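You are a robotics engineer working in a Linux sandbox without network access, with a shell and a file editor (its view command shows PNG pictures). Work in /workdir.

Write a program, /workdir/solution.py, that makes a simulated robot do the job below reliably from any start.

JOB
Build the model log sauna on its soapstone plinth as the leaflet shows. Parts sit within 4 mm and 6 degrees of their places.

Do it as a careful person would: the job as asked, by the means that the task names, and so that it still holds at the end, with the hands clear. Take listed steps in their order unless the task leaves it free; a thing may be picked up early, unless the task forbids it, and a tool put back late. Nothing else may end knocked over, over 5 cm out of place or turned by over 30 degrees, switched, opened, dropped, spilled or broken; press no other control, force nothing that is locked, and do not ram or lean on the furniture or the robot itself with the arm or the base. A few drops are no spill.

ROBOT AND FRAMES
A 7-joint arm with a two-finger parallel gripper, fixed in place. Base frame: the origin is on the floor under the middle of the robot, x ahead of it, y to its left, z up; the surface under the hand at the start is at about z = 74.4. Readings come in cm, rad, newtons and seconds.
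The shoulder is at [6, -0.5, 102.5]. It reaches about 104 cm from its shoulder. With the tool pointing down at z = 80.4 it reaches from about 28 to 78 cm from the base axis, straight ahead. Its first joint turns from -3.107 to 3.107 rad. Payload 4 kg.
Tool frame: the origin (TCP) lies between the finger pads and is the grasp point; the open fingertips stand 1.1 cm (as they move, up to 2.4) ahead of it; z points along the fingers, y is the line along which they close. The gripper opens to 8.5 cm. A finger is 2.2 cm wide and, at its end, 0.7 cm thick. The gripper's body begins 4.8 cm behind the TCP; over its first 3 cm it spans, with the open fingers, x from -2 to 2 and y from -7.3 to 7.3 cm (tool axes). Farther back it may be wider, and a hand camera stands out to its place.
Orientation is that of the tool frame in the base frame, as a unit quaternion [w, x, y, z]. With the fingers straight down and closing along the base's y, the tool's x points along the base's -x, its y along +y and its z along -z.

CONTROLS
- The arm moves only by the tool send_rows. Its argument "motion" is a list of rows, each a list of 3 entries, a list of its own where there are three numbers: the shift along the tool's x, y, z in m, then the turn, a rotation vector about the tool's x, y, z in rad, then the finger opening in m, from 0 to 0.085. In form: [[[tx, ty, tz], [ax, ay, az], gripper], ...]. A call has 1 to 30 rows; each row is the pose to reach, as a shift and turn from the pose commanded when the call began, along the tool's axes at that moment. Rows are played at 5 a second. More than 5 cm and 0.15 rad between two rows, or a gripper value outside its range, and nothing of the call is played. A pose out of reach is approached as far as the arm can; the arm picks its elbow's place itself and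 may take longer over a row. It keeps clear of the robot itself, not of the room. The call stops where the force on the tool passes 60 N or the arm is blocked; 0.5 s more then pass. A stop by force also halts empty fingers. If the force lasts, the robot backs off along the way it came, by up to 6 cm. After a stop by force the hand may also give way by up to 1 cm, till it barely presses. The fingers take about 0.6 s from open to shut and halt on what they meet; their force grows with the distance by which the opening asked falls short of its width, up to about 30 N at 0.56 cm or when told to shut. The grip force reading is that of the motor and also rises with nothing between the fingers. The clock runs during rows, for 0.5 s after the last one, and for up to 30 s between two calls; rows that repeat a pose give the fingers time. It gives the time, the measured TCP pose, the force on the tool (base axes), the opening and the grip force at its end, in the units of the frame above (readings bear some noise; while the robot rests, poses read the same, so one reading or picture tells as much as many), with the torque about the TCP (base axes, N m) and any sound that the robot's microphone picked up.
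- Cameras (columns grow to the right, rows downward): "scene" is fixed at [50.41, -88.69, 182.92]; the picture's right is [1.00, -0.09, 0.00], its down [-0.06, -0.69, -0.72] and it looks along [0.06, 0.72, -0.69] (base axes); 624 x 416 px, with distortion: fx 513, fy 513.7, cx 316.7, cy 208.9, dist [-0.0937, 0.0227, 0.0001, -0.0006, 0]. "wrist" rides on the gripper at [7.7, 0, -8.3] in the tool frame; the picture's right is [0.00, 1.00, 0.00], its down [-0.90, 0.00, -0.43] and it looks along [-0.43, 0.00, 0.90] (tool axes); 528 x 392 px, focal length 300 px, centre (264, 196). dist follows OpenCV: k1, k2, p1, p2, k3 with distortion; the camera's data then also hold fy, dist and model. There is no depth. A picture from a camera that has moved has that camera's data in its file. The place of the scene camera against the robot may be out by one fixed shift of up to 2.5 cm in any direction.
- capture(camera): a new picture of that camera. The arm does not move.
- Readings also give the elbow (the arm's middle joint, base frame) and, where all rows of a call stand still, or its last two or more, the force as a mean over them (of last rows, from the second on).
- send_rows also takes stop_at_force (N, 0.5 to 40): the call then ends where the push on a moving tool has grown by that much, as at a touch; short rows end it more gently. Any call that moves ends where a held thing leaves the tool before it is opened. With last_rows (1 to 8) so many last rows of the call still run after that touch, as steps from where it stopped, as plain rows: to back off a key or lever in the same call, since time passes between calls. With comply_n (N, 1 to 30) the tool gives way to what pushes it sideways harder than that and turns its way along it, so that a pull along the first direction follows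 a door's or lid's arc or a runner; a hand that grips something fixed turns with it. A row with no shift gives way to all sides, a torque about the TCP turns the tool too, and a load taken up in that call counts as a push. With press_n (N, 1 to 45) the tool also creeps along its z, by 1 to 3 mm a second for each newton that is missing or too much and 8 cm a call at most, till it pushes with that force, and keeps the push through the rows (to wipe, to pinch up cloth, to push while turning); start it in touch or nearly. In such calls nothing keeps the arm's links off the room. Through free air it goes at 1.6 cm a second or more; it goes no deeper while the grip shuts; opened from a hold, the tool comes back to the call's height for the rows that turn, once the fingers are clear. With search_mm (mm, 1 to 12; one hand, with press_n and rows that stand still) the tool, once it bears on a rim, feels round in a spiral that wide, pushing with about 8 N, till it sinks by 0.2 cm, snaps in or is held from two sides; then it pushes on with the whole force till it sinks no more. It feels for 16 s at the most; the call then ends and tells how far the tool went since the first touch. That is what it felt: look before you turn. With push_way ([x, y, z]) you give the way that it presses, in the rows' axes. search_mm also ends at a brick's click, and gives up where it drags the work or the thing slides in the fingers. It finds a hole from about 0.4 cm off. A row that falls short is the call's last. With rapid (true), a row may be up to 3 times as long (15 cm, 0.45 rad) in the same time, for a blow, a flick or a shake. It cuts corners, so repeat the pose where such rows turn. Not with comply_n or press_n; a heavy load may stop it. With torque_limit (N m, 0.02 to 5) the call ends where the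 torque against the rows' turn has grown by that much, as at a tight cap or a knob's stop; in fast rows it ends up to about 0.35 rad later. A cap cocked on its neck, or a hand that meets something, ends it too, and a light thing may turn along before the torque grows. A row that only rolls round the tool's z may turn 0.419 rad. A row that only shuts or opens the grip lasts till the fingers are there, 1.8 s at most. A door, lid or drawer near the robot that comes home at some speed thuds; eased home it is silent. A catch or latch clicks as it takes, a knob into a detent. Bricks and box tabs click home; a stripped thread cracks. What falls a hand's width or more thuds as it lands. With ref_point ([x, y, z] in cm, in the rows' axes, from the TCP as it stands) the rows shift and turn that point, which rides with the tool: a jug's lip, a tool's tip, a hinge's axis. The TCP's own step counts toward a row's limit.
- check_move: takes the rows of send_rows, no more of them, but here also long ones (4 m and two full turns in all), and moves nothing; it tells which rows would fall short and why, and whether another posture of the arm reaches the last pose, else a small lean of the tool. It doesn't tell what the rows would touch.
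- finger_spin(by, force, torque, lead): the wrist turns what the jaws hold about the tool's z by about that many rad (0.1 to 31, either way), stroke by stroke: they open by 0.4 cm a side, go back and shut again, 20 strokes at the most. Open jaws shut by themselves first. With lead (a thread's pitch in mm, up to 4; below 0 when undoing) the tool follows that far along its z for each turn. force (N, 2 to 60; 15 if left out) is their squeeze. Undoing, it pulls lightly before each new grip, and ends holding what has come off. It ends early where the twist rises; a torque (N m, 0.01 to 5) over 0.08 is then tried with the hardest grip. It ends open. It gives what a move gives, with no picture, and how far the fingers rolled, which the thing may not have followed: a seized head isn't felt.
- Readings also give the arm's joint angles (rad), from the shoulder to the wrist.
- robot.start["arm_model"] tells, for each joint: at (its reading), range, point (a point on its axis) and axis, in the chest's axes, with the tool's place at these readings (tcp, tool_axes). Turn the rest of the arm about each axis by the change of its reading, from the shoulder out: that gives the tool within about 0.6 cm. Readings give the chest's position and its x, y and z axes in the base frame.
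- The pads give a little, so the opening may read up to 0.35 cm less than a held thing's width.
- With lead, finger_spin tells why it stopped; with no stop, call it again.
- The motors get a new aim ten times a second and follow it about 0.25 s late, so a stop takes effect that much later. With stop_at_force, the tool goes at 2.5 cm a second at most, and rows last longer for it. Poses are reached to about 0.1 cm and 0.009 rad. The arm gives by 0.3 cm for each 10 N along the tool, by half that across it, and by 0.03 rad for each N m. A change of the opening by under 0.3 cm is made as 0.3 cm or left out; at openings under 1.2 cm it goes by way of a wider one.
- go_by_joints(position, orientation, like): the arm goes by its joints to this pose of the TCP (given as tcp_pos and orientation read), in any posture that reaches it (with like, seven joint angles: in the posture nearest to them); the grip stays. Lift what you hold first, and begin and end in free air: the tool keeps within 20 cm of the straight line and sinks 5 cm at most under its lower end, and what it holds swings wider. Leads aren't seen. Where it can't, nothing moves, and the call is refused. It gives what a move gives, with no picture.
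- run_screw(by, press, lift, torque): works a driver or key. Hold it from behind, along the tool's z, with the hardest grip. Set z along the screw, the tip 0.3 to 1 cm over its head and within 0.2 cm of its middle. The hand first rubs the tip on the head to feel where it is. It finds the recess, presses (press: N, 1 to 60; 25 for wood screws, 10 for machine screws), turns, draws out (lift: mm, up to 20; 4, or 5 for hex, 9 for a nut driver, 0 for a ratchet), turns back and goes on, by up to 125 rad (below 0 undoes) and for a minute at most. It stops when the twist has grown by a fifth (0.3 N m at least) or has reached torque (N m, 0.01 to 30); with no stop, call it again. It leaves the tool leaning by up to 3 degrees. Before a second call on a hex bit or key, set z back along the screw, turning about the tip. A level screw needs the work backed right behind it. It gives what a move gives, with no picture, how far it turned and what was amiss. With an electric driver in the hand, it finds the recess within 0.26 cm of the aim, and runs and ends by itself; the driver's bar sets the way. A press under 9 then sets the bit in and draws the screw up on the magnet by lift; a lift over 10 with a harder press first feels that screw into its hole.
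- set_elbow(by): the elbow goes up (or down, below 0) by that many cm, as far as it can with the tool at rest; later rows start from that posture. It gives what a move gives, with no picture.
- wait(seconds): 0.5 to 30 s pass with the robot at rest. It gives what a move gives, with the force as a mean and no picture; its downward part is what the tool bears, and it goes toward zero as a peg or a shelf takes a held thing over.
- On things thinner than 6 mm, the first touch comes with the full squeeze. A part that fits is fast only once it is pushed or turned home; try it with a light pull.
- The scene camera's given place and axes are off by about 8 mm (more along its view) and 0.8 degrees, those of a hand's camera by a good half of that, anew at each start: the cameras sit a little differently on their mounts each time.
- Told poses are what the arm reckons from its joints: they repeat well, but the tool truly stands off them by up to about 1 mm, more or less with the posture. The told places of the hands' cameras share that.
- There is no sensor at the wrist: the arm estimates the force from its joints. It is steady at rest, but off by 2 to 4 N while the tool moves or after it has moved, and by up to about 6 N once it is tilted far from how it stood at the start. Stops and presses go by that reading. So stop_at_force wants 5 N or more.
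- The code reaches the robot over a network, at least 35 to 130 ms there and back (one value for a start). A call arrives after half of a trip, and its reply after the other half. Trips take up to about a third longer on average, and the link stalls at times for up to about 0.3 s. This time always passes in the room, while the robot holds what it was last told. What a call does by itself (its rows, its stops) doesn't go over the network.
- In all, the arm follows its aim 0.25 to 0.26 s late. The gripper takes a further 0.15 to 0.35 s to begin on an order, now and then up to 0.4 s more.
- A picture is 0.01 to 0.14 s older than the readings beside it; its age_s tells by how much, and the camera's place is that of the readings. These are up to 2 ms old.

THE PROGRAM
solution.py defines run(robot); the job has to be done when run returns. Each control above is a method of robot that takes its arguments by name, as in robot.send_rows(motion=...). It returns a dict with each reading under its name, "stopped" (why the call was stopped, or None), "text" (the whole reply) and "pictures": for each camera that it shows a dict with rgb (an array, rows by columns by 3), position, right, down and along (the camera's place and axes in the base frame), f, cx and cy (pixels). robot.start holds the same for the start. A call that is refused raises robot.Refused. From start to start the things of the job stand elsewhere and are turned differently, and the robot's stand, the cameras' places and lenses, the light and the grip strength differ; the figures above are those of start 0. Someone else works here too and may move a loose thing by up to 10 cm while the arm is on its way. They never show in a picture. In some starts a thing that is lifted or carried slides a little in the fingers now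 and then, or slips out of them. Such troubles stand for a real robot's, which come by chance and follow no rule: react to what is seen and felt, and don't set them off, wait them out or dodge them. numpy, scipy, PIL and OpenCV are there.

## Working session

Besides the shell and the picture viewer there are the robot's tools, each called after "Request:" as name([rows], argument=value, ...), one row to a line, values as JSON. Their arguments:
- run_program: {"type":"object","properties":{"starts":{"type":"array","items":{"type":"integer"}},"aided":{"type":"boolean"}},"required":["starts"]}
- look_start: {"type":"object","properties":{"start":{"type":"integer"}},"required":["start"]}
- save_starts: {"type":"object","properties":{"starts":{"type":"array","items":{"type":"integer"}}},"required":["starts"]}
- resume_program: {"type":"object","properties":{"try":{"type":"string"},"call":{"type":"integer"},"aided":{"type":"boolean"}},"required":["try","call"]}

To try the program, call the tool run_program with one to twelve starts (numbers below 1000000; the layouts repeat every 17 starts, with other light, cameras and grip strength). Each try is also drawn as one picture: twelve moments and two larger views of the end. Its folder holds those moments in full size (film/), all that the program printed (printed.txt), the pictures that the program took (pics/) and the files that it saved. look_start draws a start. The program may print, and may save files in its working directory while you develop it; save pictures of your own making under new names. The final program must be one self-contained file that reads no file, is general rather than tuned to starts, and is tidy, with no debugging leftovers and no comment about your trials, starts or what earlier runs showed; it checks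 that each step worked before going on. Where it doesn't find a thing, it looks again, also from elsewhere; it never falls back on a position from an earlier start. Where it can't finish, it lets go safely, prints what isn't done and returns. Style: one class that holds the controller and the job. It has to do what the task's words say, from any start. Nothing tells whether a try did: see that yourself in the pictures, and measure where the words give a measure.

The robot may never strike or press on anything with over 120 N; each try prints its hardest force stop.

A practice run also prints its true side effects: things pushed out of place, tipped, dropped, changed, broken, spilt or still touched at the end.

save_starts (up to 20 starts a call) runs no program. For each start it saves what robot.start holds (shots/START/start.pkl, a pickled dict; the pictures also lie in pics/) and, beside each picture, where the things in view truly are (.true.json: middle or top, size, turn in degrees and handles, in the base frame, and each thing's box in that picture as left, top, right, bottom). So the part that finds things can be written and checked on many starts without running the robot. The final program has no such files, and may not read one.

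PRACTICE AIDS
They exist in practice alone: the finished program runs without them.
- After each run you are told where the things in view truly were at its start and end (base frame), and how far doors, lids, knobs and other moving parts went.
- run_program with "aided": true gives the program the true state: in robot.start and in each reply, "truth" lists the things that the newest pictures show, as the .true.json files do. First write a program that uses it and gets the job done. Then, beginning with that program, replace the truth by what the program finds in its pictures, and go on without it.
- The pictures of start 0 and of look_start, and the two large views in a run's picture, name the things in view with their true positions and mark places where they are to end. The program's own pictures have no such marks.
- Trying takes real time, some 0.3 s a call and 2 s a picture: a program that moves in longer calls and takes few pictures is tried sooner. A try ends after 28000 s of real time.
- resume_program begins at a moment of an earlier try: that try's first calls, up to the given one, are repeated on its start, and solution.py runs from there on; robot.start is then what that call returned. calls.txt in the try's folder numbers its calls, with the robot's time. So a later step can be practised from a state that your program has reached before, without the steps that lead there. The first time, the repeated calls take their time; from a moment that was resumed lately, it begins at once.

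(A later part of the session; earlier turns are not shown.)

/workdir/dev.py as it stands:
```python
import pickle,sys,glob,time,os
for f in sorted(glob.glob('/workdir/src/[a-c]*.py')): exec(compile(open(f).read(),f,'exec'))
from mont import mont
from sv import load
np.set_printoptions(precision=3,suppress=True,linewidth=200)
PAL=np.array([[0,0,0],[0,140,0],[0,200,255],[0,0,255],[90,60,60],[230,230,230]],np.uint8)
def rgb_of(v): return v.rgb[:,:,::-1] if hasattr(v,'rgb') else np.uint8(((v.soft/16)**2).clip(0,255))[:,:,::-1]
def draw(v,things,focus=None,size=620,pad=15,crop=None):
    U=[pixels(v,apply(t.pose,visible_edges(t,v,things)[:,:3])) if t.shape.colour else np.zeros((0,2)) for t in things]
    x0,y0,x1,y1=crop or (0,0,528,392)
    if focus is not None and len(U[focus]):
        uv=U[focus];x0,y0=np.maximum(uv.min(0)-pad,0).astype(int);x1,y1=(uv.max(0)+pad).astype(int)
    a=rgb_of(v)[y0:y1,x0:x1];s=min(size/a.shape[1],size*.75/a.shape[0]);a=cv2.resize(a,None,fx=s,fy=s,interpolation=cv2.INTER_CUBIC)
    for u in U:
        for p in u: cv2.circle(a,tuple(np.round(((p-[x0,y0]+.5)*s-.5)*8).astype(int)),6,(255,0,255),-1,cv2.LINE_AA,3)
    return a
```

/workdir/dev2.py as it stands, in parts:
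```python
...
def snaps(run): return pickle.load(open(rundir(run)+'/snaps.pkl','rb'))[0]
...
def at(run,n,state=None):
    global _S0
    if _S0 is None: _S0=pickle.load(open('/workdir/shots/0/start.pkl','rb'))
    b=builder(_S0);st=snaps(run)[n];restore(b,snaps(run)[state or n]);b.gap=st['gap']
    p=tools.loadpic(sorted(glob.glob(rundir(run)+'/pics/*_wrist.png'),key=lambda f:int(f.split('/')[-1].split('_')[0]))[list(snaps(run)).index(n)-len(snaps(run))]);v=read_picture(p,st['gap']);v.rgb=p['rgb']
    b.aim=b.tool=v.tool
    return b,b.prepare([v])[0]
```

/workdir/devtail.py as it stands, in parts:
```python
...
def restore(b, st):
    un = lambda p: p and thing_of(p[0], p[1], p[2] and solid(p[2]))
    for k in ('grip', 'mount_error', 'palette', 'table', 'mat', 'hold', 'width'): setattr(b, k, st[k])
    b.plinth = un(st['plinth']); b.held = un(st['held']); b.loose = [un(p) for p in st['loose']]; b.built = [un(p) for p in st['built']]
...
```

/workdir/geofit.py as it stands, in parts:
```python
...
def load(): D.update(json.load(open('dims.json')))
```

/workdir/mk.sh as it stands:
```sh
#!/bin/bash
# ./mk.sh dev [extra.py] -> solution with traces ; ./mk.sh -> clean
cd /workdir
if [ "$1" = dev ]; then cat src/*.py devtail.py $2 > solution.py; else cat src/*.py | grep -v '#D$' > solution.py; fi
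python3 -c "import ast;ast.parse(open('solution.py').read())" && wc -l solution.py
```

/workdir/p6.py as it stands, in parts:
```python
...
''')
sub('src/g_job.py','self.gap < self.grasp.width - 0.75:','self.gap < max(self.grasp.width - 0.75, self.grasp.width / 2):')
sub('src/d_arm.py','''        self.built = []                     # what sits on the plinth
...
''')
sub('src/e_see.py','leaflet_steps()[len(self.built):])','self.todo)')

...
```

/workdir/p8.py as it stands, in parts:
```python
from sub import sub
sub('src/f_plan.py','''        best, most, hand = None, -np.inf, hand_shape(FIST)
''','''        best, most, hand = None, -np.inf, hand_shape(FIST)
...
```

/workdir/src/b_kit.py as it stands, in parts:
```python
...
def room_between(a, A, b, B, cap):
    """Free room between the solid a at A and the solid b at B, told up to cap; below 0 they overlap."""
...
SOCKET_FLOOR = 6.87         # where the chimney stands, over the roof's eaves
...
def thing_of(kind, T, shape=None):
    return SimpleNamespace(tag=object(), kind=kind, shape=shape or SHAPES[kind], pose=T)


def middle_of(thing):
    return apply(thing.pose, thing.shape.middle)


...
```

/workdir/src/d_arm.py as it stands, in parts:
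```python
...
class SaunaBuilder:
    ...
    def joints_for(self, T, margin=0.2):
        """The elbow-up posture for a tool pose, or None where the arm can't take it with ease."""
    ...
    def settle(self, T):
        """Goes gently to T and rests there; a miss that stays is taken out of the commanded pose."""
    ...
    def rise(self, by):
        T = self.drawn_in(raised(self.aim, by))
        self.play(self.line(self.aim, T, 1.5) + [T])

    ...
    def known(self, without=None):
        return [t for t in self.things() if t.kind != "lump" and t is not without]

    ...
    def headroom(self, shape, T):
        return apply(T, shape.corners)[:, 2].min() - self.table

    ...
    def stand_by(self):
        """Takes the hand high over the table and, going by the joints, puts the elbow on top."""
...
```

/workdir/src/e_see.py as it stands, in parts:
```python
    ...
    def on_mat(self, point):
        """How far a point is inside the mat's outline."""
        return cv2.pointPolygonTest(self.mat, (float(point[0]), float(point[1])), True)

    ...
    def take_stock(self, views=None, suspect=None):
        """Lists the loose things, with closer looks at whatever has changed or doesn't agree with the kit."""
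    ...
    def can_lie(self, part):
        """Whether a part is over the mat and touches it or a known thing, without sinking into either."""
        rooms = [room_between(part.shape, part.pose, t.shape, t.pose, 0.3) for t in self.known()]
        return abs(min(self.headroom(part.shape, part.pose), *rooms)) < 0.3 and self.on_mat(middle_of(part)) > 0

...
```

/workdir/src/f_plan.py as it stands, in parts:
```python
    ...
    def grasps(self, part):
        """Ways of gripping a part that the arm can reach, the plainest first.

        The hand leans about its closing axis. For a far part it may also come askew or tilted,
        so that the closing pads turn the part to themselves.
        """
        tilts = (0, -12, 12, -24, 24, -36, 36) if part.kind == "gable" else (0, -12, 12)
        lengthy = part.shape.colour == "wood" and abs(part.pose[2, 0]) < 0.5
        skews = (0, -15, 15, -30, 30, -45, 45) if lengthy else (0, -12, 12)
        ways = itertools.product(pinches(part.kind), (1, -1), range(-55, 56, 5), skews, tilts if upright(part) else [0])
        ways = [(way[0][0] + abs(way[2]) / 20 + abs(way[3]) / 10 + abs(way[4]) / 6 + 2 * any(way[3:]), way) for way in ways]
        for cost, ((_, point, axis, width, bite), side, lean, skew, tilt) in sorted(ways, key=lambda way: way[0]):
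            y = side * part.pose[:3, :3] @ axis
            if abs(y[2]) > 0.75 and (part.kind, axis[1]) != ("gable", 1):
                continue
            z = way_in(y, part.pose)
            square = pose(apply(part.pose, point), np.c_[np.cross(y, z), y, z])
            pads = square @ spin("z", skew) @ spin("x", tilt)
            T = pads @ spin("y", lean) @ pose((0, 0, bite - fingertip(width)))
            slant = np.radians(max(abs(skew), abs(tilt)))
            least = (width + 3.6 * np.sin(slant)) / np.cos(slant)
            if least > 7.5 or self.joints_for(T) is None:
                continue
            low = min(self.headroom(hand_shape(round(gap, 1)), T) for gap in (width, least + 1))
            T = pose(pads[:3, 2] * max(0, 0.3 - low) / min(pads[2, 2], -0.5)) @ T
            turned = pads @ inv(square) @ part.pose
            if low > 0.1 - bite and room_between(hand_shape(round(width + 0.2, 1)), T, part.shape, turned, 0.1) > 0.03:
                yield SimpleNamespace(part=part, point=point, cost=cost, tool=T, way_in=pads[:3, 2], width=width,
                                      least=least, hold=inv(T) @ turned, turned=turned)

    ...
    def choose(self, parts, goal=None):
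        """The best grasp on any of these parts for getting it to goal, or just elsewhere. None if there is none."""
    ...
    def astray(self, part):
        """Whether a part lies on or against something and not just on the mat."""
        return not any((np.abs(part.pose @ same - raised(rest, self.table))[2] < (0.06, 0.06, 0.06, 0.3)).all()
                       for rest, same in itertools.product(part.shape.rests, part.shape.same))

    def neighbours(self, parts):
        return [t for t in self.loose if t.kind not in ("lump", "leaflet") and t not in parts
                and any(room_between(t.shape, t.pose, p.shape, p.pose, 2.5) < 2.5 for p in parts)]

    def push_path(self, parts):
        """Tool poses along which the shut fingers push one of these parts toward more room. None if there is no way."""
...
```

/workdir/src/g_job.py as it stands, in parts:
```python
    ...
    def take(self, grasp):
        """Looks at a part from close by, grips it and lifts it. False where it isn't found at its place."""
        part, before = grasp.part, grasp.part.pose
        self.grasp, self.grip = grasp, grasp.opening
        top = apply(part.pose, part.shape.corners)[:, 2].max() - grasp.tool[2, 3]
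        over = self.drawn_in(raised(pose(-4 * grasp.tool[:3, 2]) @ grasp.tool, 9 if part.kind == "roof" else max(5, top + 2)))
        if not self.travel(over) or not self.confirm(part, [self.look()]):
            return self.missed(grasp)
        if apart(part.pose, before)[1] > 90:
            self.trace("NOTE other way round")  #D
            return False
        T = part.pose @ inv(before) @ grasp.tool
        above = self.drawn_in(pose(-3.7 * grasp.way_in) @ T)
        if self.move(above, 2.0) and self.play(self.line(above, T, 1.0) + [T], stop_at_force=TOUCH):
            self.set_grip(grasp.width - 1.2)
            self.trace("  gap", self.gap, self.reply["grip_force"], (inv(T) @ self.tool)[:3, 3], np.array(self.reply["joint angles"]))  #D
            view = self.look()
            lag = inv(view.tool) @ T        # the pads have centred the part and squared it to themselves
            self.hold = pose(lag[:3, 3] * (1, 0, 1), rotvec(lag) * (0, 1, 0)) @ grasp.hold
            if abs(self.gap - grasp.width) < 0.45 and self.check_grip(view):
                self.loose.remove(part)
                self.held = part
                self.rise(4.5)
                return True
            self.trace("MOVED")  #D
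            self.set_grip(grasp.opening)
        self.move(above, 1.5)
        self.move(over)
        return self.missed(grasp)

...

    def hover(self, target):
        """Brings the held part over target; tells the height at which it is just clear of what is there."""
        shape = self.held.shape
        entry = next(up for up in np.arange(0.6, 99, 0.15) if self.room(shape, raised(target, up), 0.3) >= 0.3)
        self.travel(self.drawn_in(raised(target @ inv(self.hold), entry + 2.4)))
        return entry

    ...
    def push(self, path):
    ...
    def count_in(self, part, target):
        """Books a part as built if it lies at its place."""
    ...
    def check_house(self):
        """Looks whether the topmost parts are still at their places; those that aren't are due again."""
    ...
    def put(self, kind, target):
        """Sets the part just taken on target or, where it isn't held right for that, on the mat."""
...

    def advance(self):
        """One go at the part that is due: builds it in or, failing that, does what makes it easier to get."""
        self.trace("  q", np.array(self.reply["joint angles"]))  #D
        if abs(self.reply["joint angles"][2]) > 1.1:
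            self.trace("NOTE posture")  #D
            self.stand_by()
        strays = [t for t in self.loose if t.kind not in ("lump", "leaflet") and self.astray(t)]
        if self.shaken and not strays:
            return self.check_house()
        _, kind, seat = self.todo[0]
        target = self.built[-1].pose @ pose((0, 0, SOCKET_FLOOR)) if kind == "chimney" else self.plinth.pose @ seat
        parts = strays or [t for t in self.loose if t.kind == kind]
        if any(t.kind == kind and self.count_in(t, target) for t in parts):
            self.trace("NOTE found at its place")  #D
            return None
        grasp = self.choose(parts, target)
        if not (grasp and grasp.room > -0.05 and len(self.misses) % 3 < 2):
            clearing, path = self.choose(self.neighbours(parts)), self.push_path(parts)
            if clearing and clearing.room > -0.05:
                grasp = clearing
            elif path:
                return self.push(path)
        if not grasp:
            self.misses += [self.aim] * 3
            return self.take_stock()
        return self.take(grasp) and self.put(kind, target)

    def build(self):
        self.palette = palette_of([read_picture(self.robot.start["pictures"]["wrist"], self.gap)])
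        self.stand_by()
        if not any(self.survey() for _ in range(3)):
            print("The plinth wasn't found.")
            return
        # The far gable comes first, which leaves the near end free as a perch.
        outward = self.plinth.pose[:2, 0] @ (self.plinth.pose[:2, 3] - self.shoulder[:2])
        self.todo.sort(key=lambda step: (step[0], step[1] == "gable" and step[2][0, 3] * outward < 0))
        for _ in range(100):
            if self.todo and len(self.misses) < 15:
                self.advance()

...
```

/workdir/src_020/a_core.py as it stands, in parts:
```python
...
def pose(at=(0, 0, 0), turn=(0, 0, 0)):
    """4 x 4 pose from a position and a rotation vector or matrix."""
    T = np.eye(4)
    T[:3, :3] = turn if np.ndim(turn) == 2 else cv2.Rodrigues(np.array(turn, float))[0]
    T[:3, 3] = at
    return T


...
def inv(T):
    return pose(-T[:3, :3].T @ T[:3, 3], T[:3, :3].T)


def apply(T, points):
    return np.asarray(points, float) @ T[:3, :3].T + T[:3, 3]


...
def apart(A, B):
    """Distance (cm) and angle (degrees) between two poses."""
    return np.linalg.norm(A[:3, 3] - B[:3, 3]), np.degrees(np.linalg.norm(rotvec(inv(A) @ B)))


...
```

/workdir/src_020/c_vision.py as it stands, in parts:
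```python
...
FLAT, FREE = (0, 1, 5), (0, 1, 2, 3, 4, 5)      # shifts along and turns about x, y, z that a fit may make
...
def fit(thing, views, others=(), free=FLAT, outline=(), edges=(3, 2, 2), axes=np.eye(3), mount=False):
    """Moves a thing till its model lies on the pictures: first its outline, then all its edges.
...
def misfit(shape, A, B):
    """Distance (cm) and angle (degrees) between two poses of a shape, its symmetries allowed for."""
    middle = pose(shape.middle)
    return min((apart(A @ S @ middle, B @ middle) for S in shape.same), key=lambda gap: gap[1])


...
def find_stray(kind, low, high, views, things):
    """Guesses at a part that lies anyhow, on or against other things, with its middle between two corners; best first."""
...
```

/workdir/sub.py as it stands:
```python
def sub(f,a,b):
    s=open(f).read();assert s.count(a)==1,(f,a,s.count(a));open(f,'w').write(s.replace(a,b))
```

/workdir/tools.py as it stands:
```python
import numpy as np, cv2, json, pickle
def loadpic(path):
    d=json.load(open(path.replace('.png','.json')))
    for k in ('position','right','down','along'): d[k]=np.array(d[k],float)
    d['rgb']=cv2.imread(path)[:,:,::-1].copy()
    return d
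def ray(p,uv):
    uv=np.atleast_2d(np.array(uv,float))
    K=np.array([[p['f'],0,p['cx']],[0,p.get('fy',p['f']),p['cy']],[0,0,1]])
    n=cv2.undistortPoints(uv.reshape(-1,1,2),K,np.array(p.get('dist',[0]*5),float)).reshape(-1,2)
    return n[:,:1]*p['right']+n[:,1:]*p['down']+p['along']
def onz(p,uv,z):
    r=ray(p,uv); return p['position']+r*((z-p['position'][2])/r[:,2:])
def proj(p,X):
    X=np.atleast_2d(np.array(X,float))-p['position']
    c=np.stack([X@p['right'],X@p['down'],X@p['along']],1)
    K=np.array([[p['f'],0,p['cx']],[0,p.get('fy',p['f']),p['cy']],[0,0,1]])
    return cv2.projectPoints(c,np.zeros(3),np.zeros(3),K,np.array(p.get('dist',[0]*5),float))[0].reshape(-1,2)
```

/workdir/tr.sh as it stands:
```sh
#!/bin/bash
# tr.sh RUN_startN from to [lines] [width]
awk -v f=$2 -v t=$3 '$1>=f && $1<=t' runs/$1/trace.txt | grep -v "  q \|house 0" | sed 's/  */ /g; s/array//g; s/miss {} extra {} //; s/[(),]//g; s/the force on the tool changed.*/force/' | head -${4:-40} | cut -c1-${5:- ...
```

View /workdir/runs/021_start117/film.png

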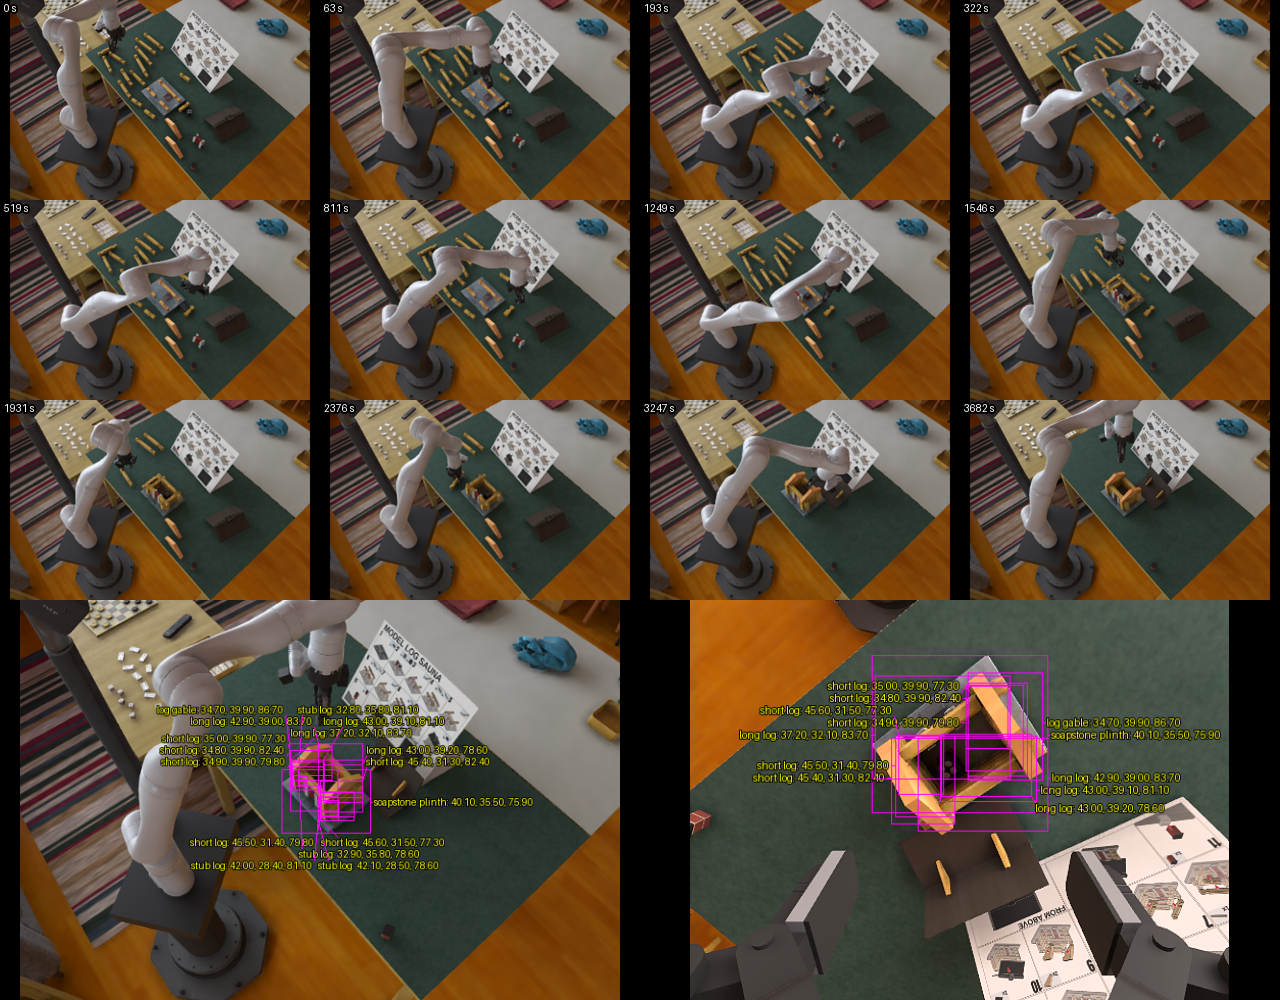

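```bash
cd /workdir && cat dev2.py devtail.py expD.py sub.py; cat t38.py | head -40
```

```text
from dev import *
exec(compile(''.join(open(f).read() for f in sorted(glob.glob('/workdir/src/[d-y]*.py'))),'cls','exec'))
SaunaBuilder.trace=lambda self,*a: print(*a) if getattr(self,'verbose',0) else None
def builder(S): return SaunaBuilder(SimpleNamespace(start=S))
def ready(s):
    L,S=load(s);V=[read_picture(l['pic'],l['gap']) for l in L];b=builder(S)
    b.mount_error,P=pickle.load(open('/workdir/cal.pkl','rb'))[s];b.plinth=thing_of('plinth',P);b.table=P[2,3]
    b.palette=palette_of(V[:12]);b.prepare(V);b.mat=b.outline_mat(V[:12]);return b,V,S
def onz(v,uv,z):
    r=v.camera[:3,:3]@np.r_[(np.array(uv)-v.centre)/v.f,1];return v.camera[:3,3]+r*(z-v.camera[2,3])/r[2]
import tools
def restore(b, st):
    un = lambda p: p and thing_of(p[0], p[1], p[2] and solid(p[2]))
    for k in ('grip', 'mount_error', 'palette', 'table', 'mat', 'hold', 'width','gap'): setattr(b, k, st[k])
    b.palette=(*b.palette,0.72)[:3];b.plinth = un(st['plinth']); b.held = un(st['held']); b.loose = [un(p) for p in st['loose']]; b.built = [un(p) for p in st['built']]
_S0=None
@functools.cache
def snaps(run): return pickle.load(open(rundir(run)+'/snaps.pkl','rb'))[0]
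def rundir(run): return sorted(glob.glob('/workdir/runs/*'+str(run)+'*' if '_' in str(run) else '/workdir/runs/*_start%s'%run))[-1]
def at(run,n,state=None):
    global _S0
    if _S0 is None: _S0=pickle.load(open('/workdir/shots/0/start.pkl','rb'))
    b=builder(_S0);st=snaps(run)[n];restore(b,snaps(run)[state or n]);b.gap=st['gap']
    p=tools.loadpic(sorted(glob.glob(rundir(run)+'/pics/*_wrist.png'),key=lambda f:int(f.split('/')[-1].split('_')[0]))[list(snaps(run)).index(n)-len(snaps(run))]);v=read_picture(p,st['gap']);v.rgb=p['rgb']
    b.aim=b.tool=v.tool
    return b,b.prepare([v])[0]


# ---- development only
import pickle, time, traceback
np.set_printoptions(precision=2, suppress=True, linewidth=250)
class Counted:
    def __init__(s, r): s.r = r; s.n = 0; s.start = r.start; s.Refused = r.Refused; s.truth = {}
    def __getattr__(s, name):
        def call(**k):
            s.n += 1; out = getattr(s.r, name)(**k)
            if out.get('truth') and name == 'capture': s.truth[s.n] = out['truth']
            return out
        return call
_log = None; _snaps = {}; _states = {}
def _trace(self, *a): print("%4d" % self.robot.n, *a, file=_log, flush=True)
def _pack(t): return t and (t.kind, t.pose.copy(), t.shape.pieces if t.kind == 'lump' else None)
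def _snapshot(self, view):
    _snaps[self.robot.n] = dict(gap=self.gap, grip=self.grip, mount_error=self.mount_error, palette=self.palette, table=self.table, mat=self.mat,
        plinth=_pack(self.plinth), loose=[_pack(t) for t in self.loose], built=[_pack(t) for t in self.built], held=_pack(self.held),
        hold=getattr(self, 'hold', None), width=self.grasp and self.grasp.width, told=view.told)
SaunaBuilder.trace = _trace; SaunaBuilder.snapshot = _snapshot
def restore(b, st):
    un = lambda p: p and thing_of(p[0], p[1], p[2] and solid(p[2]))
    for k in ('grip', 'mount_error', 'palette', 'table', 'mat', 'hold', 'width'): setattr(b, k, st[k])
    b.plinth = un(st['plinth']); b.held = un(st['held']); b.loose = [un(p) for p in st['loose']]; b.built = [un(p) for p in st['built']]
def run(robot):
    global _log
    _log = open('trace.txt', 'w'); t0 = time.time(); c0 = time.process_time()
    b = SaunaBuilder(Counted(robot))
    try:
        if 'EXPERIMENT' in globals(): EXPERIMENT(b)
        else: b.work()
    except Exception:
        b.trace(traceback.format_exc()); print(traceback.format_exc()[-400:])
    pickle.dump((_snaps, b.robot.truth), open('snaps.pkl', 'wb'))
    print('built', len(b.built), 'calls', b.robot.n, 'real %.0f cpu %.0f' % (time.time() - t0, time.process_time() - c0), 'lost', open('trace.txt').read().count('LOST'))


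def EXPERIMENT(b):
    rng = np.random.default_rng(int(np.asarray(b.robot.start["pictures"]["wrist"]["rgb"], np.int64).sum()))
    todo = [int(rng.integers(2)), int(rng.integers(2, 16)), 16 + int(rng.integers(2)), 18, 19]
    travel = b.travel
    def gremlin(T):
        n = len(b.built)
        if b.robot.n > 1700: raise SystemError("long")
        if not (b.holding() and n in todo): return travel(T)
        todo.remove(n)
        play = b.play; paths = []
        b.play = lambda p: paths.append(p)
        travel(T); b.play = play; path = paths[0]
        arc = np.cumsum([apart(p, q)[0] for p, q in zip([b.aim] + path, path)])
        share = rng.uniform(0.05, 0.6) if n in (16, 17) else rng.uniform(0.2, 0.95)
        k = int(np.clip(np.searchsorted(arc, share * arc[-1]), 3, min(len(path) - 3, 27)))
        back = inv(b.aim)
        rows = [[(P[:3, 3] / 100).tolist(), rotvec(P).tolist(), (b.grip if i < k - 2 else b.grasp.width + 0.4) / 100] for i, P in enumerate(back @ P for P in path[:k + 3])]
        b.note(b.robot.send_rows(motion=rows)); b.aim = b.tool
        b.set_grip(b.grip)
        b.trace("NOTE dropped", b.held.kind, n, "%.2f, %.0f cm to go" % (share, arc[-1] - arc[k]))
        return False
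    b.travel = gremlin
    b.work()
def sub(f,a,b):
    s=open(f).read();assert s.count(a)==1,(f,a,s.count(a));open(f,'w').write(s.replace(a,b))
from dev2 import *
b,v=at('020_start117',154);part=[t for t in b.loose if t.kind=='stove'][0];hand=hand_shape(FIST)
print(inv(b.plinth.pose)@pose(middle_of(part),part.pose[:3,:3]))
for angle in range(0,360,20):
    middle, about = middle_of(part), spin("z", heading(part.pose) + angle);way=about[:3,0]
    rooms = [b.room(part.shape, raised(pose(far * way) @ part.pose, 0.15), 4, part) for far in range(1, 9)]
    o=[]
    for roll in (0,90):
        T = pose(middle) @ about @ pose((0, 0, fingertip(FIST) - 0.3)) @ spin("z", roll) @ spin("x", 180)
        back = next((far for far in np.arange(20, 0, -0.25) if room_between(hand, pose(-far * way) @ T, part.shape, part.pose, 0.7) < 0.7), 0)
        o.append(min(b.room(hand,pose((far - back) * way) @ T,.2,part) for far in range(9)))
    print(angle,(way@b.plinth.pose[:3,:3])[:2],'%.2f'%min(rooms),np.array(o))
```

```bash
cd /workdir && cat > t39.py <<'E'
from dev2 import *
run='021_start117'
ns=[n for n in snaps(run) if 1242<=n<=1256];print(ns)
V=[at(run,n,ns[-1])[1] for n in ns];b,_=at(run,ns[-1])
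top = max(apply(t.pose, t.shape.corners)[:, 2].max() for t in (b.plinth, *b.built))
point=np.r_[b.plinth.pose[:2,3],top-1]
for r in range(2):
  for g in find_stray('gable', np.r_[point[:2] - 13, b.table + 0.8], point + (13, 13, 4), V, b.known()):
    print((inv(b.plinth.pose)@g.pose)[:3,3],g.pose[2,:3],g.merit,min(room_between(g.shape, g.pose, t.shape, t.pose, 0.3) for t in b.known()))
for t in b.built[-6:]:
    tr=thing_of(t.kind,t.pose);s=fit(tr,V,b.known(t),FLAT,edges=(5,3,2,2));print(t.kind,s,(inv(b.plinth.pose)@tr.pose)[:3,3]-(inv(b.plinth.pose)@t.pose)[:3,3])
E
python3 t39.py; ./tr.sh 021_start105 985 1100 40 150;  ./tr.sh 021_start110 690 790 30 150
```

```text
[1244, 1246, 1248, 1250, 1252, 1254, 1256]
[ 6.752 -0.51   9.159] [ 0.001 -0.003  1.   ] (np.float64(0.1418824259478021), np.float64(0.7773303498333809)) -0.37935495376586914
[ 6.751 -0.509  9.159] [ 0.001 -0.003  1.   ] (np.float64(0.14160536278171965), np.float64(0.776587150181553)) -0.37837398052215576
[ 6.752 -0.508  9.159] [-0.001  0.003  1.   ] (np.float64(0.14090880921457016), np.float64(0.7728965533855768)) -0.37855470180511475
[ 6.752 -0.51   9.159] [-0.001  0.003  1.   ] (np.float64(0.14223644920715134), np.float64(0.779124402336169)) -0.3790900707244873
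[ 6.751 -0.51   9.159] [-0.001  0.003  1.   ] (np.float64(0.14207005510396864), np.float64(0.7788206176387197)) -0.37969517707824707
long log 0.34693444793038924 [ 0.089 -0.243  0.   ]
short log 0.5545892024396449 [-0.178 -0.077  0.   ]
short log 0.27659400867177075 [-0.033 -0.409  0.   ]
long log 0.4833751857805462 [ 0.074 -0.42   0.   ]
long log 0.380321865600355 [-0.213 -0.27   0.   ]
gable 0.8030528504056672 [-0.002  0.003  0.   ]
 985 placed roof 0.76 0.08 0.0
 986 placed gable 0.00 0.00 0.0
 986 NOTE second look
 992 placed gable 0.94 0.20 0.4
 993 placed gable 0.91 0.35 0.2
 993 NOTE second look
1000 placed gable 0.89 0.30 0.6
1000 NOTE audit 2 ['gable']
1027 stock 14 miss {'gable': 1} extra {} []
1041 NOTE hunt gable plinth 7 [54.82 29.99 86.16] [0.  0.01 1. ] [0.14 0.83]
1041 NOTE found at its place
1041 choose roof [69.81 16.47 74.04] cost 0.00 0.14 4.6 [-0. 0. 7.96] [ 0. 0. -1.]
1044 confirm roof 0.82 0.05 0.1 [ 0. 0. 0. 0. 389. 1.]
1047 gap 2.97 22.5 [-0.06 0.02 -0.03] [ 0.18 1.05 -0.19 0.87 0.17 1.23 -1.14]
1048 gripped 0.58 0.60 0.00 [0.08 0. 0.01]
1051 hold 0.92 [-0. -0.] 0.0
1055 down True [-0.04 0.01 0.04] 0.15 [0.6 1.2 0.6]
1056 hold 0.93 [-0. -0.] 0.0
1056 seat 0.04 [0.06 0. 0. ] [0. 0. 0.]
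1062 placed roof 0.56 0.14 0.2
1062 choose chimney [40.13 22.29 74.04] cost 0.00 0.02 4.3 [-0. -0. 4.97] [ 0. 0. -1.]
1064 confirm chimney 0.76 0.10 1.0 [ 0. 0. 1. 2. 10. 0.]
1067 gap 2.69 23.0 [ 0.01 -0.03 0.07] [-0.03 0.87 -0.95 1.96 0.97 0.85 1.39]
1068 gripped 0.77 0.68 0.01 [-0.01 -0. -0.08]
1071 NOTE dropped chimney 19 0.23 20 cm to go
1071 LOST chimney [42.87 25.32 92.76] 1.43
1098 stock 14 []
 692 NOTE hunt roof roof 7 None
 693 placed gable 0.00 0.00 0.0
 693 NOTE second look
 700 placed gable 0.95 0.07 0.2
 701 placed gable 0.15 0.20 1.8
 701 NOTE second look
 708 placed gable 0.27 0.17 3.0
 708 NOTE audit 2 ['gable']
 739 stock 16 miss {'gable': 1 'roof': 1} extra {'lump': 1} ['lump' [69.49 6.95 74.01] [0. 0. 1.]]
 744 stock 18 miss {'gable': 1 'roof': 1} extra {'lump': 1} ['lump' [69.61 6.95 74.01] [0. 0. 1.]]
 749 stock 20 miss {'gable': 1 'roof': 1} extra {'lump': 1} ['lump' [69.48 6.96 74.01] [0. 0. 1.]]
 764 NOTE hunt gable lump 7 None
 764 NOTE hunt roof lump 7 [69.51 5.82 82.93] [-0.  0.81 0.58] [0.16 0.66]
 779 NOTE hunt gable plinth 7 [57.12 12.35 85.33] [0.  1.  0.01] [0.16 0.76]
 779 choose roof [69.24 9.01 80.65] cost 4.50 9.54 4.6 [ 3.16 -0. 8.97] [-0.04 0.5 -0.87]
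 781 confirm roof 0.90 0.35 1.9 [ 0. 0. 0. 0. 319. 10.]
 784 gap 2.94 22.7 [-0.04 -0.02 0.04] [-0.38 1.15 -0.61 0.76 0.04 1.42 1.75]
 785 gripped 0.42 0.72 0.00 [-0. -0. -0.07]
 787 park [75.85 -4.44 74.01] [0. 0. 1.]
 789 hold 0.33 [-0. -0.] 0.0
```

```bash
cd /workdir && cat expC.py; echo ----; cat exp1.py | head -30; echo ----; sed -n 1185,1190p runs/021_start117/calls.txt | cut -c1-200; grep -h " seat " runs/019_*/trace.txt | tr -d '[]' | awk '$3<0.36{d=sqrt($4*$4+$5*$5); n++; if(d>0.15)a++; if(d>0.2)b++; if (d>0.25)c++} END{print n,a,b,c}'
```

```text
def EXPERIMENT(b):
    b.stand_by()
    for z in (84.5, 91):
        for bear in (-120, -90, -60, 45, 60, 75, 90, 105, 120, 135):
            for roll in (90, -90):
                out = ""
                yaw = bear - np.sign(bear) * 95
                for r in (26, 28, 30, 32, 34, 36, 38, 41):
                    R = spin("z", yaw) @ spin("y", 90) @ spin("z", roll)
                    T = pose((*(b.shoulder[:2] + apply(spin("z", bear), (r, 0, 0))[:2] + R[:2, 2] * b.hand_length), z)) @ R
                    path = b.swing(b.aim, T)
                    path = path[::-1][::1 + len(path) // 25][::-1]
                    back = inv(b.aim)
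                    rows = [[(P[:3, 3] / 100).tolist(), rotvec(P).tolist(), 0.05] for P in (back @ P for P in path)]
                    try: t = b.robot.check_move(motion=rows)["text"]
                    except b.robot.Refused as e: t = "refused"
                    out += " %d%s%s" % (r, "B" if "body" in t else "R" if "refused" in t else "+" if "every row" in t else "s", "" if b.joints_for(T) is not None else "n")
                print(z, bear, roll, out)
----
def EXPERIMENT(b):
    T0=pose((50,28,100))@spin('z',35)@spin('x',180)
    b.jump(T0);b.aim=T0
    def rep(tag,T): b.trace(tag,((b.tool[:3,3]-T[:3,3])*10).round(1),np.degrees(rotvec(b.tool@inv(T))).round(2))
    rep('jump',T0)
    for i in range(3): b.play([b.aim]);rep(' hold',T0)
    for d in ((3,0,0),(0,0,0),(0,3,0),(0,0,0),(0,0,3),(0,0,0)):
        T=pose(d)@T0;b.move(T,1.5);rep('move %s'%(d,),T)
        for i in range(2): b.play([b.aim]);rep(' hold',T)
        b.note(b.robot.wait(seconds=2));rep(' wait',T)
    for k in range(8):
        T=pose((0.03*(k+1),0,0))@T0;b.move(T);rep('step x %.1f'%(.3*(k+1)),T0)
    b.move(raised(T0,3));rep('up',raised(T0,3))
    for k in range(10):
        T=raised(T0,3-.3*(k+1));b.move(T,.15);rep('desc',T)
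    for st in (1,.4,.15):
        b.move(pose((2,2,3))@T0);b.move(raised(T0,3));b.move(T0,st,stop_at_force=8);rep('force desc %s'%st,T0)
----
1185 2839.3 s send_rows
1186 2840.4 s send_rows
1187 2840.5 s capture
1188 2842.4 s capture
1189 2849.1 s send_rows
1190 2852.1 s send_rows
240 4  
```

```bash
cd /workdir && cp -r src src_021 && python3 - <<'E'
from sub import sub
s=open('src/g_job.py').read()
a=s.index('    def advance(self):');b=s.index('    def build(self):')
s=s[:a]+'''    def fetch(self, parts, kind, target):
        """Takes one of these parts toward target or, where none can be gripped, makes room round them."""
        grasp, path = self.choose(parts, target), None
        if not grasp or grasp.room < -0.05 or len(self.misses) % 3 == 2:
            clearing = self.choose(self.neighbours(parts))
            if clearing and clearing.room > -0.05:
                grasp = clearing
            else:
                path = self.push_path(parts)
        if path:
            self.push(path)
        elif not grasp:
            self.misses += [self.aim] * 3
            self.take_stock()
        elif self.take(grasp):
            self.lift(target)
            self.put(kind, target)

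    def advance(self):
        """One go at the part that is due. Whatever has fallen on or against something is cleared away first."""
        self.trace("  q", np.array(self.reply["joint angles"]))  #D
        if abs(self.reply["joint angles"][2]) > 1.1:
            self.trace("NOTE posture")  #D
            self.stand_by()
        _, kind, seat = self.todo[0]
        target = self.built[-1].pose @ pose((0, 0, SOCKET_FLOOR)) if kind == "chimney" else self.plinth.pose @ seat
        strays = [t for t in self.loose if t.kind not in ("lump", "leaflet") and self.astray(t)]
        parts = strays or [t for t in self.loose if t.kind == kind]
        if self.shaken and not strays:
            self.check_house()
        elif not any(t.kind == kind and self.count_in(t, target) for t in parts):
            self.fetch(parts, kind, target)

'''+s[b:]
open('src/g_job.py','w').write(s)
sub('src/g_job.py','''                self.held = part
                self.rise(4.5)
''','''                self.held = part
''')
sub('src/g_job.py','Looks at a part from close by, grips it and lifts it.','Looks at a part from close by and grips it.')
sub('src/g_job.py','''    def hover(self, target):''','''    def lift(self, target):
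        """Lifts the part just gripped. One that sits a little beside target first draws the walls under it straight."""
        for goal in (target @ same for same in self.held.shape.same):
            if np.less(apart(goal, self.held.pose), (0.8, 5)).all():
                self.trace("NOTE straighten")  #D
                self.settle(goal @ inv(self.hold))
        self.rise(4.5)

    def hover(self, target):''')
sub('src/e_see.py','return abs(min(self.headroom(part.shape, part.pose), *rooms)) < 0.3 and self.on_mat(middle_of(part)) > 0','return -0.5 < min(self.headroom(part.shape, part.pose), *rooms) < 0.3 and self.on_mat(middle_of(part)) > 0')
E
cat > mkres.py <<'E'
# mkres.py RUN n : writes expE.py that restores the builder's state at snapshot n
import sys,pickle,base64
st=pickle.load(open('/workdir/runs/%s/snaps.pkl'%sys.argv[1],'rb'))[0][int(sys.argv[2])]
open('/workdir/expE.py','w').write('''

def EXPERIMENT(b):
    import base64
    restore(b, pickle.loads(base64.b64decode(%r)))
    for t in b.built:
        k = min(range(len(b.todo)), key=lambda k: misfit(t.shape, t.pose, b.plinth.pose @ b.todo[k][2])[0] + 9 * (b.todo[k][1] != t.kind))
        t.step = b.todo.pop(k)
    b.shaken = True
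    for _ in range(%s):
        if b.todo and len(b.misses) < 15: b.advance()
'''%(base64.b64encode(pickle.dumps(st)),sys.argv[3] if len(sys.argv)>3 else 12))
E
python3 mkres.py 021_start117 1187 10 && ./mk.sh dev expE.py
```

```text
1721 solution.py
```

Request:
resume_program(try="021_start117", call=1187, aided=true)

```text
start 117: the program ran to its end; ended at 3614 s after 358 calls; force stops 0; side effects: none; picture: runs/022_start117/film.png
truly, at the start (base frame, cm): soapstone plinth middle [40.2, 35.6, 75.9], turned -38.0 degrees; short log middle [-3.7, 63.0, 75.8], turned -134.0 degrees; short log middle [16.5, 35.1, 75.8], turned -45.0 degrees; short log middle [0.1, 51.1, 75.8], turned -51.0 degrees; short log middle [15.3, 43.6, 75.8], turned -46.0 degrees; short log middle [4.8, 57.5, 75.8], turned -27.0 degrees; short log middle [22.0, 44.6, 75.8], turned -36.0 degrees; long log middle [25.0, 76.8, 75.8], turned 145.0 degrees; long log middle [21.9, 54.4, 75.8], turned -52.0 degrees; long log middle [21.3, 62.8, 75.8], turned 137.0 degrees; long log middle [20.5, 71.4, 75.8], turned -33.0 degrees; stub log middle [35.3, 21.7, 75.8], turned -27.0 degrees; stub log middle [26.1, 27.5, 75.8], turned -26.0 degrees; stub log middle [50.7, 51.2, 75.8], turned 151.0 degrees; stub log middle [53.7, 30.3, 75.8], turned 53.0 degrees; log gable middle [50.0, 15.9, 77.5], turned 135.0 degrees
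truly, at the end (base frame, cm): soapstone plinth middle [40.1, 35.5, 75.9], turned -38.0 degrees; short log middle [45.6, 31.5, 82.4], turned -128.0 degrees; short log middle [34.9, 39.9, 79.8], turned -128.0 degrees; short log middle [45.6, 31.4, 77.3], turned -128.0 degrees; short log middle [35.0, 39.9, 77.3], turned 52.0 degrees; short log middle [45.6, 31.4, 79.8], turned 51.0 degrees; long log middle [37.4, 32.2, 83.7], turned -38.0 degrees; long log middle [43.0, 39.2, 78.6], turned 141.0 degrees; long log middle [43.0, 39.2, 81.1], turned 142.0 degrees; long log middle [43.0, 39.2, 83.7], turned -37.0 degrees; stub log middle [42.0, 28.5, 78.6], turned -38.0 degrees; stub log middle [42.1, 28.5, 81.1], turned -38.0 degrees; red model door middle [37.5, 32.1, 79.2], turned 142.0 degrees; dark model roof middle [40.2, 35.7, 88.7], turned -37.0 degrees; model chimney middle [64.1, -3.1, 76.8], turned -12.0 degrees; log sauna leaflet middle [59.3, 65.0, 87.8], turned -45.0 degrees
built 19 calls 358 real 545 cpu 42 lost 0
```

```bash
cd /workdir && ./tr.sh 022_start117 0 3000 120 130 | grep -v "hold\|gap \|gripped\|confirm"
```

```text
 1 placed gable 0.00 0.00 0.0
 1 NOTE second look
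 8 placed gable 0.82 0.30 1.2
 9 placed gable 0.93 0.48 1.7
 9 NOTE second look
 16 placed gable 0.81 0.50 1.7
 16 NOTE audit 2 ['gable']
 45 stock 15 miss {'gable': 1} extra {} ['roof' [55.99 40.97 81.06] [ 0.  0.74 -0.68]]
 49 stock 17 miss {'gable': 1} extra {} ['roof' [56.  41.01 81.06] [ 0.  0.74 -0.68]]
 54 stock 19 miss {'gable': 1} extra {} ['roof' [56.01 41.01 81.06] [ 0.  0.74 -0.68]]
 69 NOTE hunt gable plinth 7 [45.36 31.22 86.75] [-0. 0. 1.] [0.14 0.78]
 69 choose gable [45.35 31.22 83.82] cost 0.00 0.02 3.4 [-0.01 -0. 5.22] [-0. 0. -1.]
 76 NOTE straighten
 83 down True [-0.02 0.05 0.02] 0.19 [-0.7 0.9 0.4]
 84 seat 0.03 [ 0.03 0.05 -0.01] [0. 0. 0.]
 88 placed gable 0.81 0.00 0.2
 88 choose roof [56.01 41.01 81.06] cost 9.20 32.01 3.0 [ 2.77 -4.44 4.42] [ 0.44 -0.45 -0.78]
 94 MOVED
 97 NOTE missed
 126 stock 15 ['roof' [56.92 40.78 81.06] [ 0.  0.74 -0.68]]
 130 stock 17 ['roof' [56.89 40.79 81.06] [ 0.  0.74 -0.68]]
 135 stock 19 ['roof' [56.89 40.79 81.06] [ 0.  0.74 -0.68]]
 135 choose roof [56.89 40.79 81.06] cost 9.20 34.37 3.0 [-2.77 4.44 4.42] [ 0.51 -0.37 -0.78]
 141 play 0.88 1.4 None []
 142 MOVED
 144 play 0.81 1.4 None []
 145 NOTE missed
 174 stock 15 ['roof' [57.92 40.99 81.06] [ 0.  0.74 -0.68]]
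 178 stock 17 ['roof' [57.89 41.  81.06] [ 0.  0.74 -0.68]]
 183 stock 19 ['roof' [57.92 40.97 81.06] [ 0.  0.74 -0.68]]
 183 choose roof [57.92 40.97 81.06] cost 6.00 19.64 2.2 [ 2.77 -4.44 4.42] [ 0.49 -0.44 -0.75]
 183 NOTE push [48.44 49.62 80.53] [55.42 45.69 80.53]
 219 stock 15 ['roof' [62.51 37.18 81.06] [ 0.  0.74 -0.68]]
 223 stock 17 ['roof' [62.47 37.23 81.06] [ 0.  0.74 -0.68]]
 228 stock 19 ['roof' [62.48 37.22 81.06] [ 0.  0.74 -0.68]]
 229 placed gable 0.82 0.05 0.3
 230 placed gable 0.00 0.00 0.0
 230 NOTE second look
 237 placed gable 0.88 0.09 1.1
 237 NOTE audit 2 []
 237 choose roof [62.48 37.22 81.06] cost 9.20 30.44 3.0 [ 2.77 -4.44 4.42] [ 0.48 -0.41 -0.78]
 243 MOVED
 246 NOTE missed
 275 stock 15 ['roof' [63.53 36.91 81.06] [ 0.  0.74 -0.68]]
 279 stock 17 ['roof' [63.49 36.93 81.06] [ 0.  0.74 -0.68]]
 284 stock 19 ['roof' [63.45 36.93 81.06] [ 0.  0.74 -0.68]]
 284 choose roof [63.45 36.93 81.06] cost 6.00 19.64 2.2 [-2.77 4.44 4.42] [ 0.5 -0.43 -0.75]
 293 park [68.06 22.83 84.65] [1. 0. 0.]
 298 down True [-0.07 0.05 0.03] 0.21 [0.1 -1.1 -0.4]
 305 placed roof 0.39 0.08 0.6
 305 NOTE second look
 312 placed roof 0.43 0.01 1.3
 312 choose roof [68.14 22.84 84.66] cost 2.00 7.64 4.6 [-5.29 -0. 5.48] [-0.17 0.62 -0.77]
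 321 park [67.97 22.72 74.65] [0. 0. 1.]
 324 SLID
 327 down True [ 0.03 -0.03 0.08] 0.26 [-5.2 0.9 2.7]
 328 SLID
 332 down True [0.05 0.05 0.12] 0.16 [-4.0 -0.2 3.5]
 339 placed roof 0.65 0.04 0.1
 339 choose roof [68. 22.75 74.65] cost 0.00 0.15 4.6 [-0. 0. 7.96] [ 0. 0. -1.]
 351 down True [-0.02 0.02 0.12] 0.30 [-0.8 1.9 -0.3]
 352 seat 0.11 [-0.01 0.02 0.08] [0. 0. 0.]
 358 placed roof 0.54 0.15 0.9
```

```bash
cd /workdir && ./tr.sh 022_start117 88 293 120 130 | grep  "gap \|gripped\|confirm\|MOVED"
```

```text
 90 confirm roof 0.45 0.06 0.0 [ 0. 0. 8. 0. 118. 0.]
 93 gap 0.52 26.9 [-0.15 0.19 -0.38] [1. 1.27 0.11 0.46 0.56 1.56 1.62]
 94 gripped -0.00 0.21 0.01 [ 0.16 -0.01 0.4 ]
 94 MOVED
 138 confirm roof 0.66 0.03 0.0 [ 0. 0. 10. 0. 124. 0.]
 141 gap 0.72 28.9 [ 0.24 -0.34 -0.77] [ 1.06 1.15 0.21 0.73 0.51 1.31 -1.46]
 142 gripped 0.13 0.21 0.08 [-0.29 0.01 0.77]
 142 MOVED
 239 confirm roof 0.50 0.06 0.1 [ 0. 0. 8. 0. 100. 0.]
 242 gap 0.52 26.7 [-0.18 0.13 -0.16] [ 0.88 1.23 -0.01 0.57 0.71 1.41 1.7 ]
 243 gripped 0.06 0.15 0.01 [ 0.16 -0.01 0.19]
 243 MOVED
 287 confirm roof 0.66 0.03 0.1 [ 0. 0. 10. 0. 101. 0.]
 290 gap 0.52 27.0 [ 0.03 -0. -0.02] [ 0.99 1.27 0.42 0.53 0.33 1.38 -1.35]
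 291 gripped 0.68 0.73 0.01 [-0.09 0.01 -0.03]
```

View /workdir/runs/022_start117/film.png

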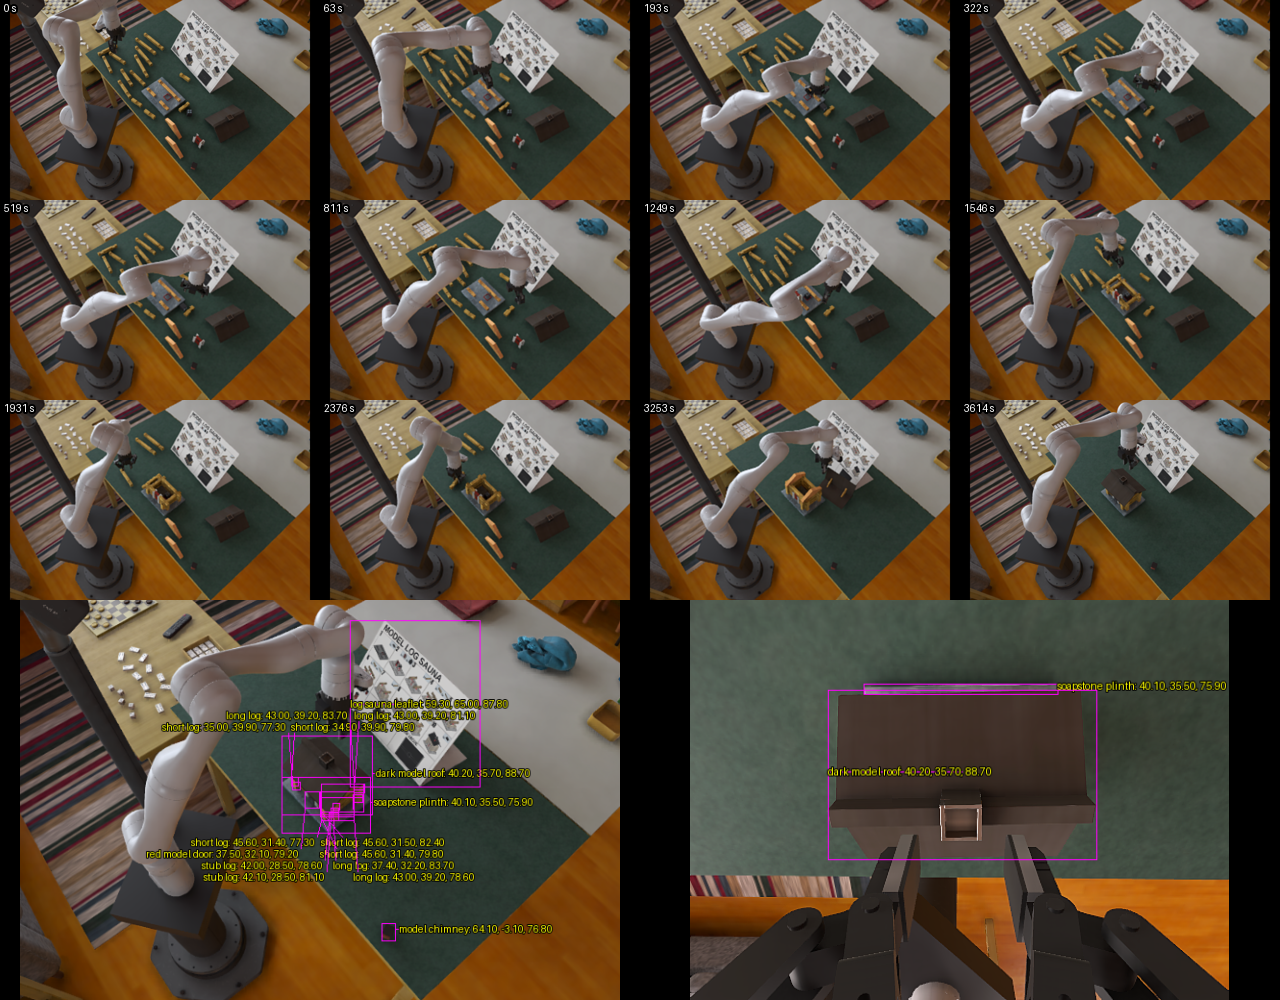

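```bash
cd /workdir && python3 - <<'E'
from sub import sub
sub('src/f_plan.py','if least > 7.5 or self.joints_for(T) is None:','if least > 7.5 or skew and width < 1 or self.joints_for(T) is None:')
E
./mk.sh dev
```

```text
1710 solution.py
```

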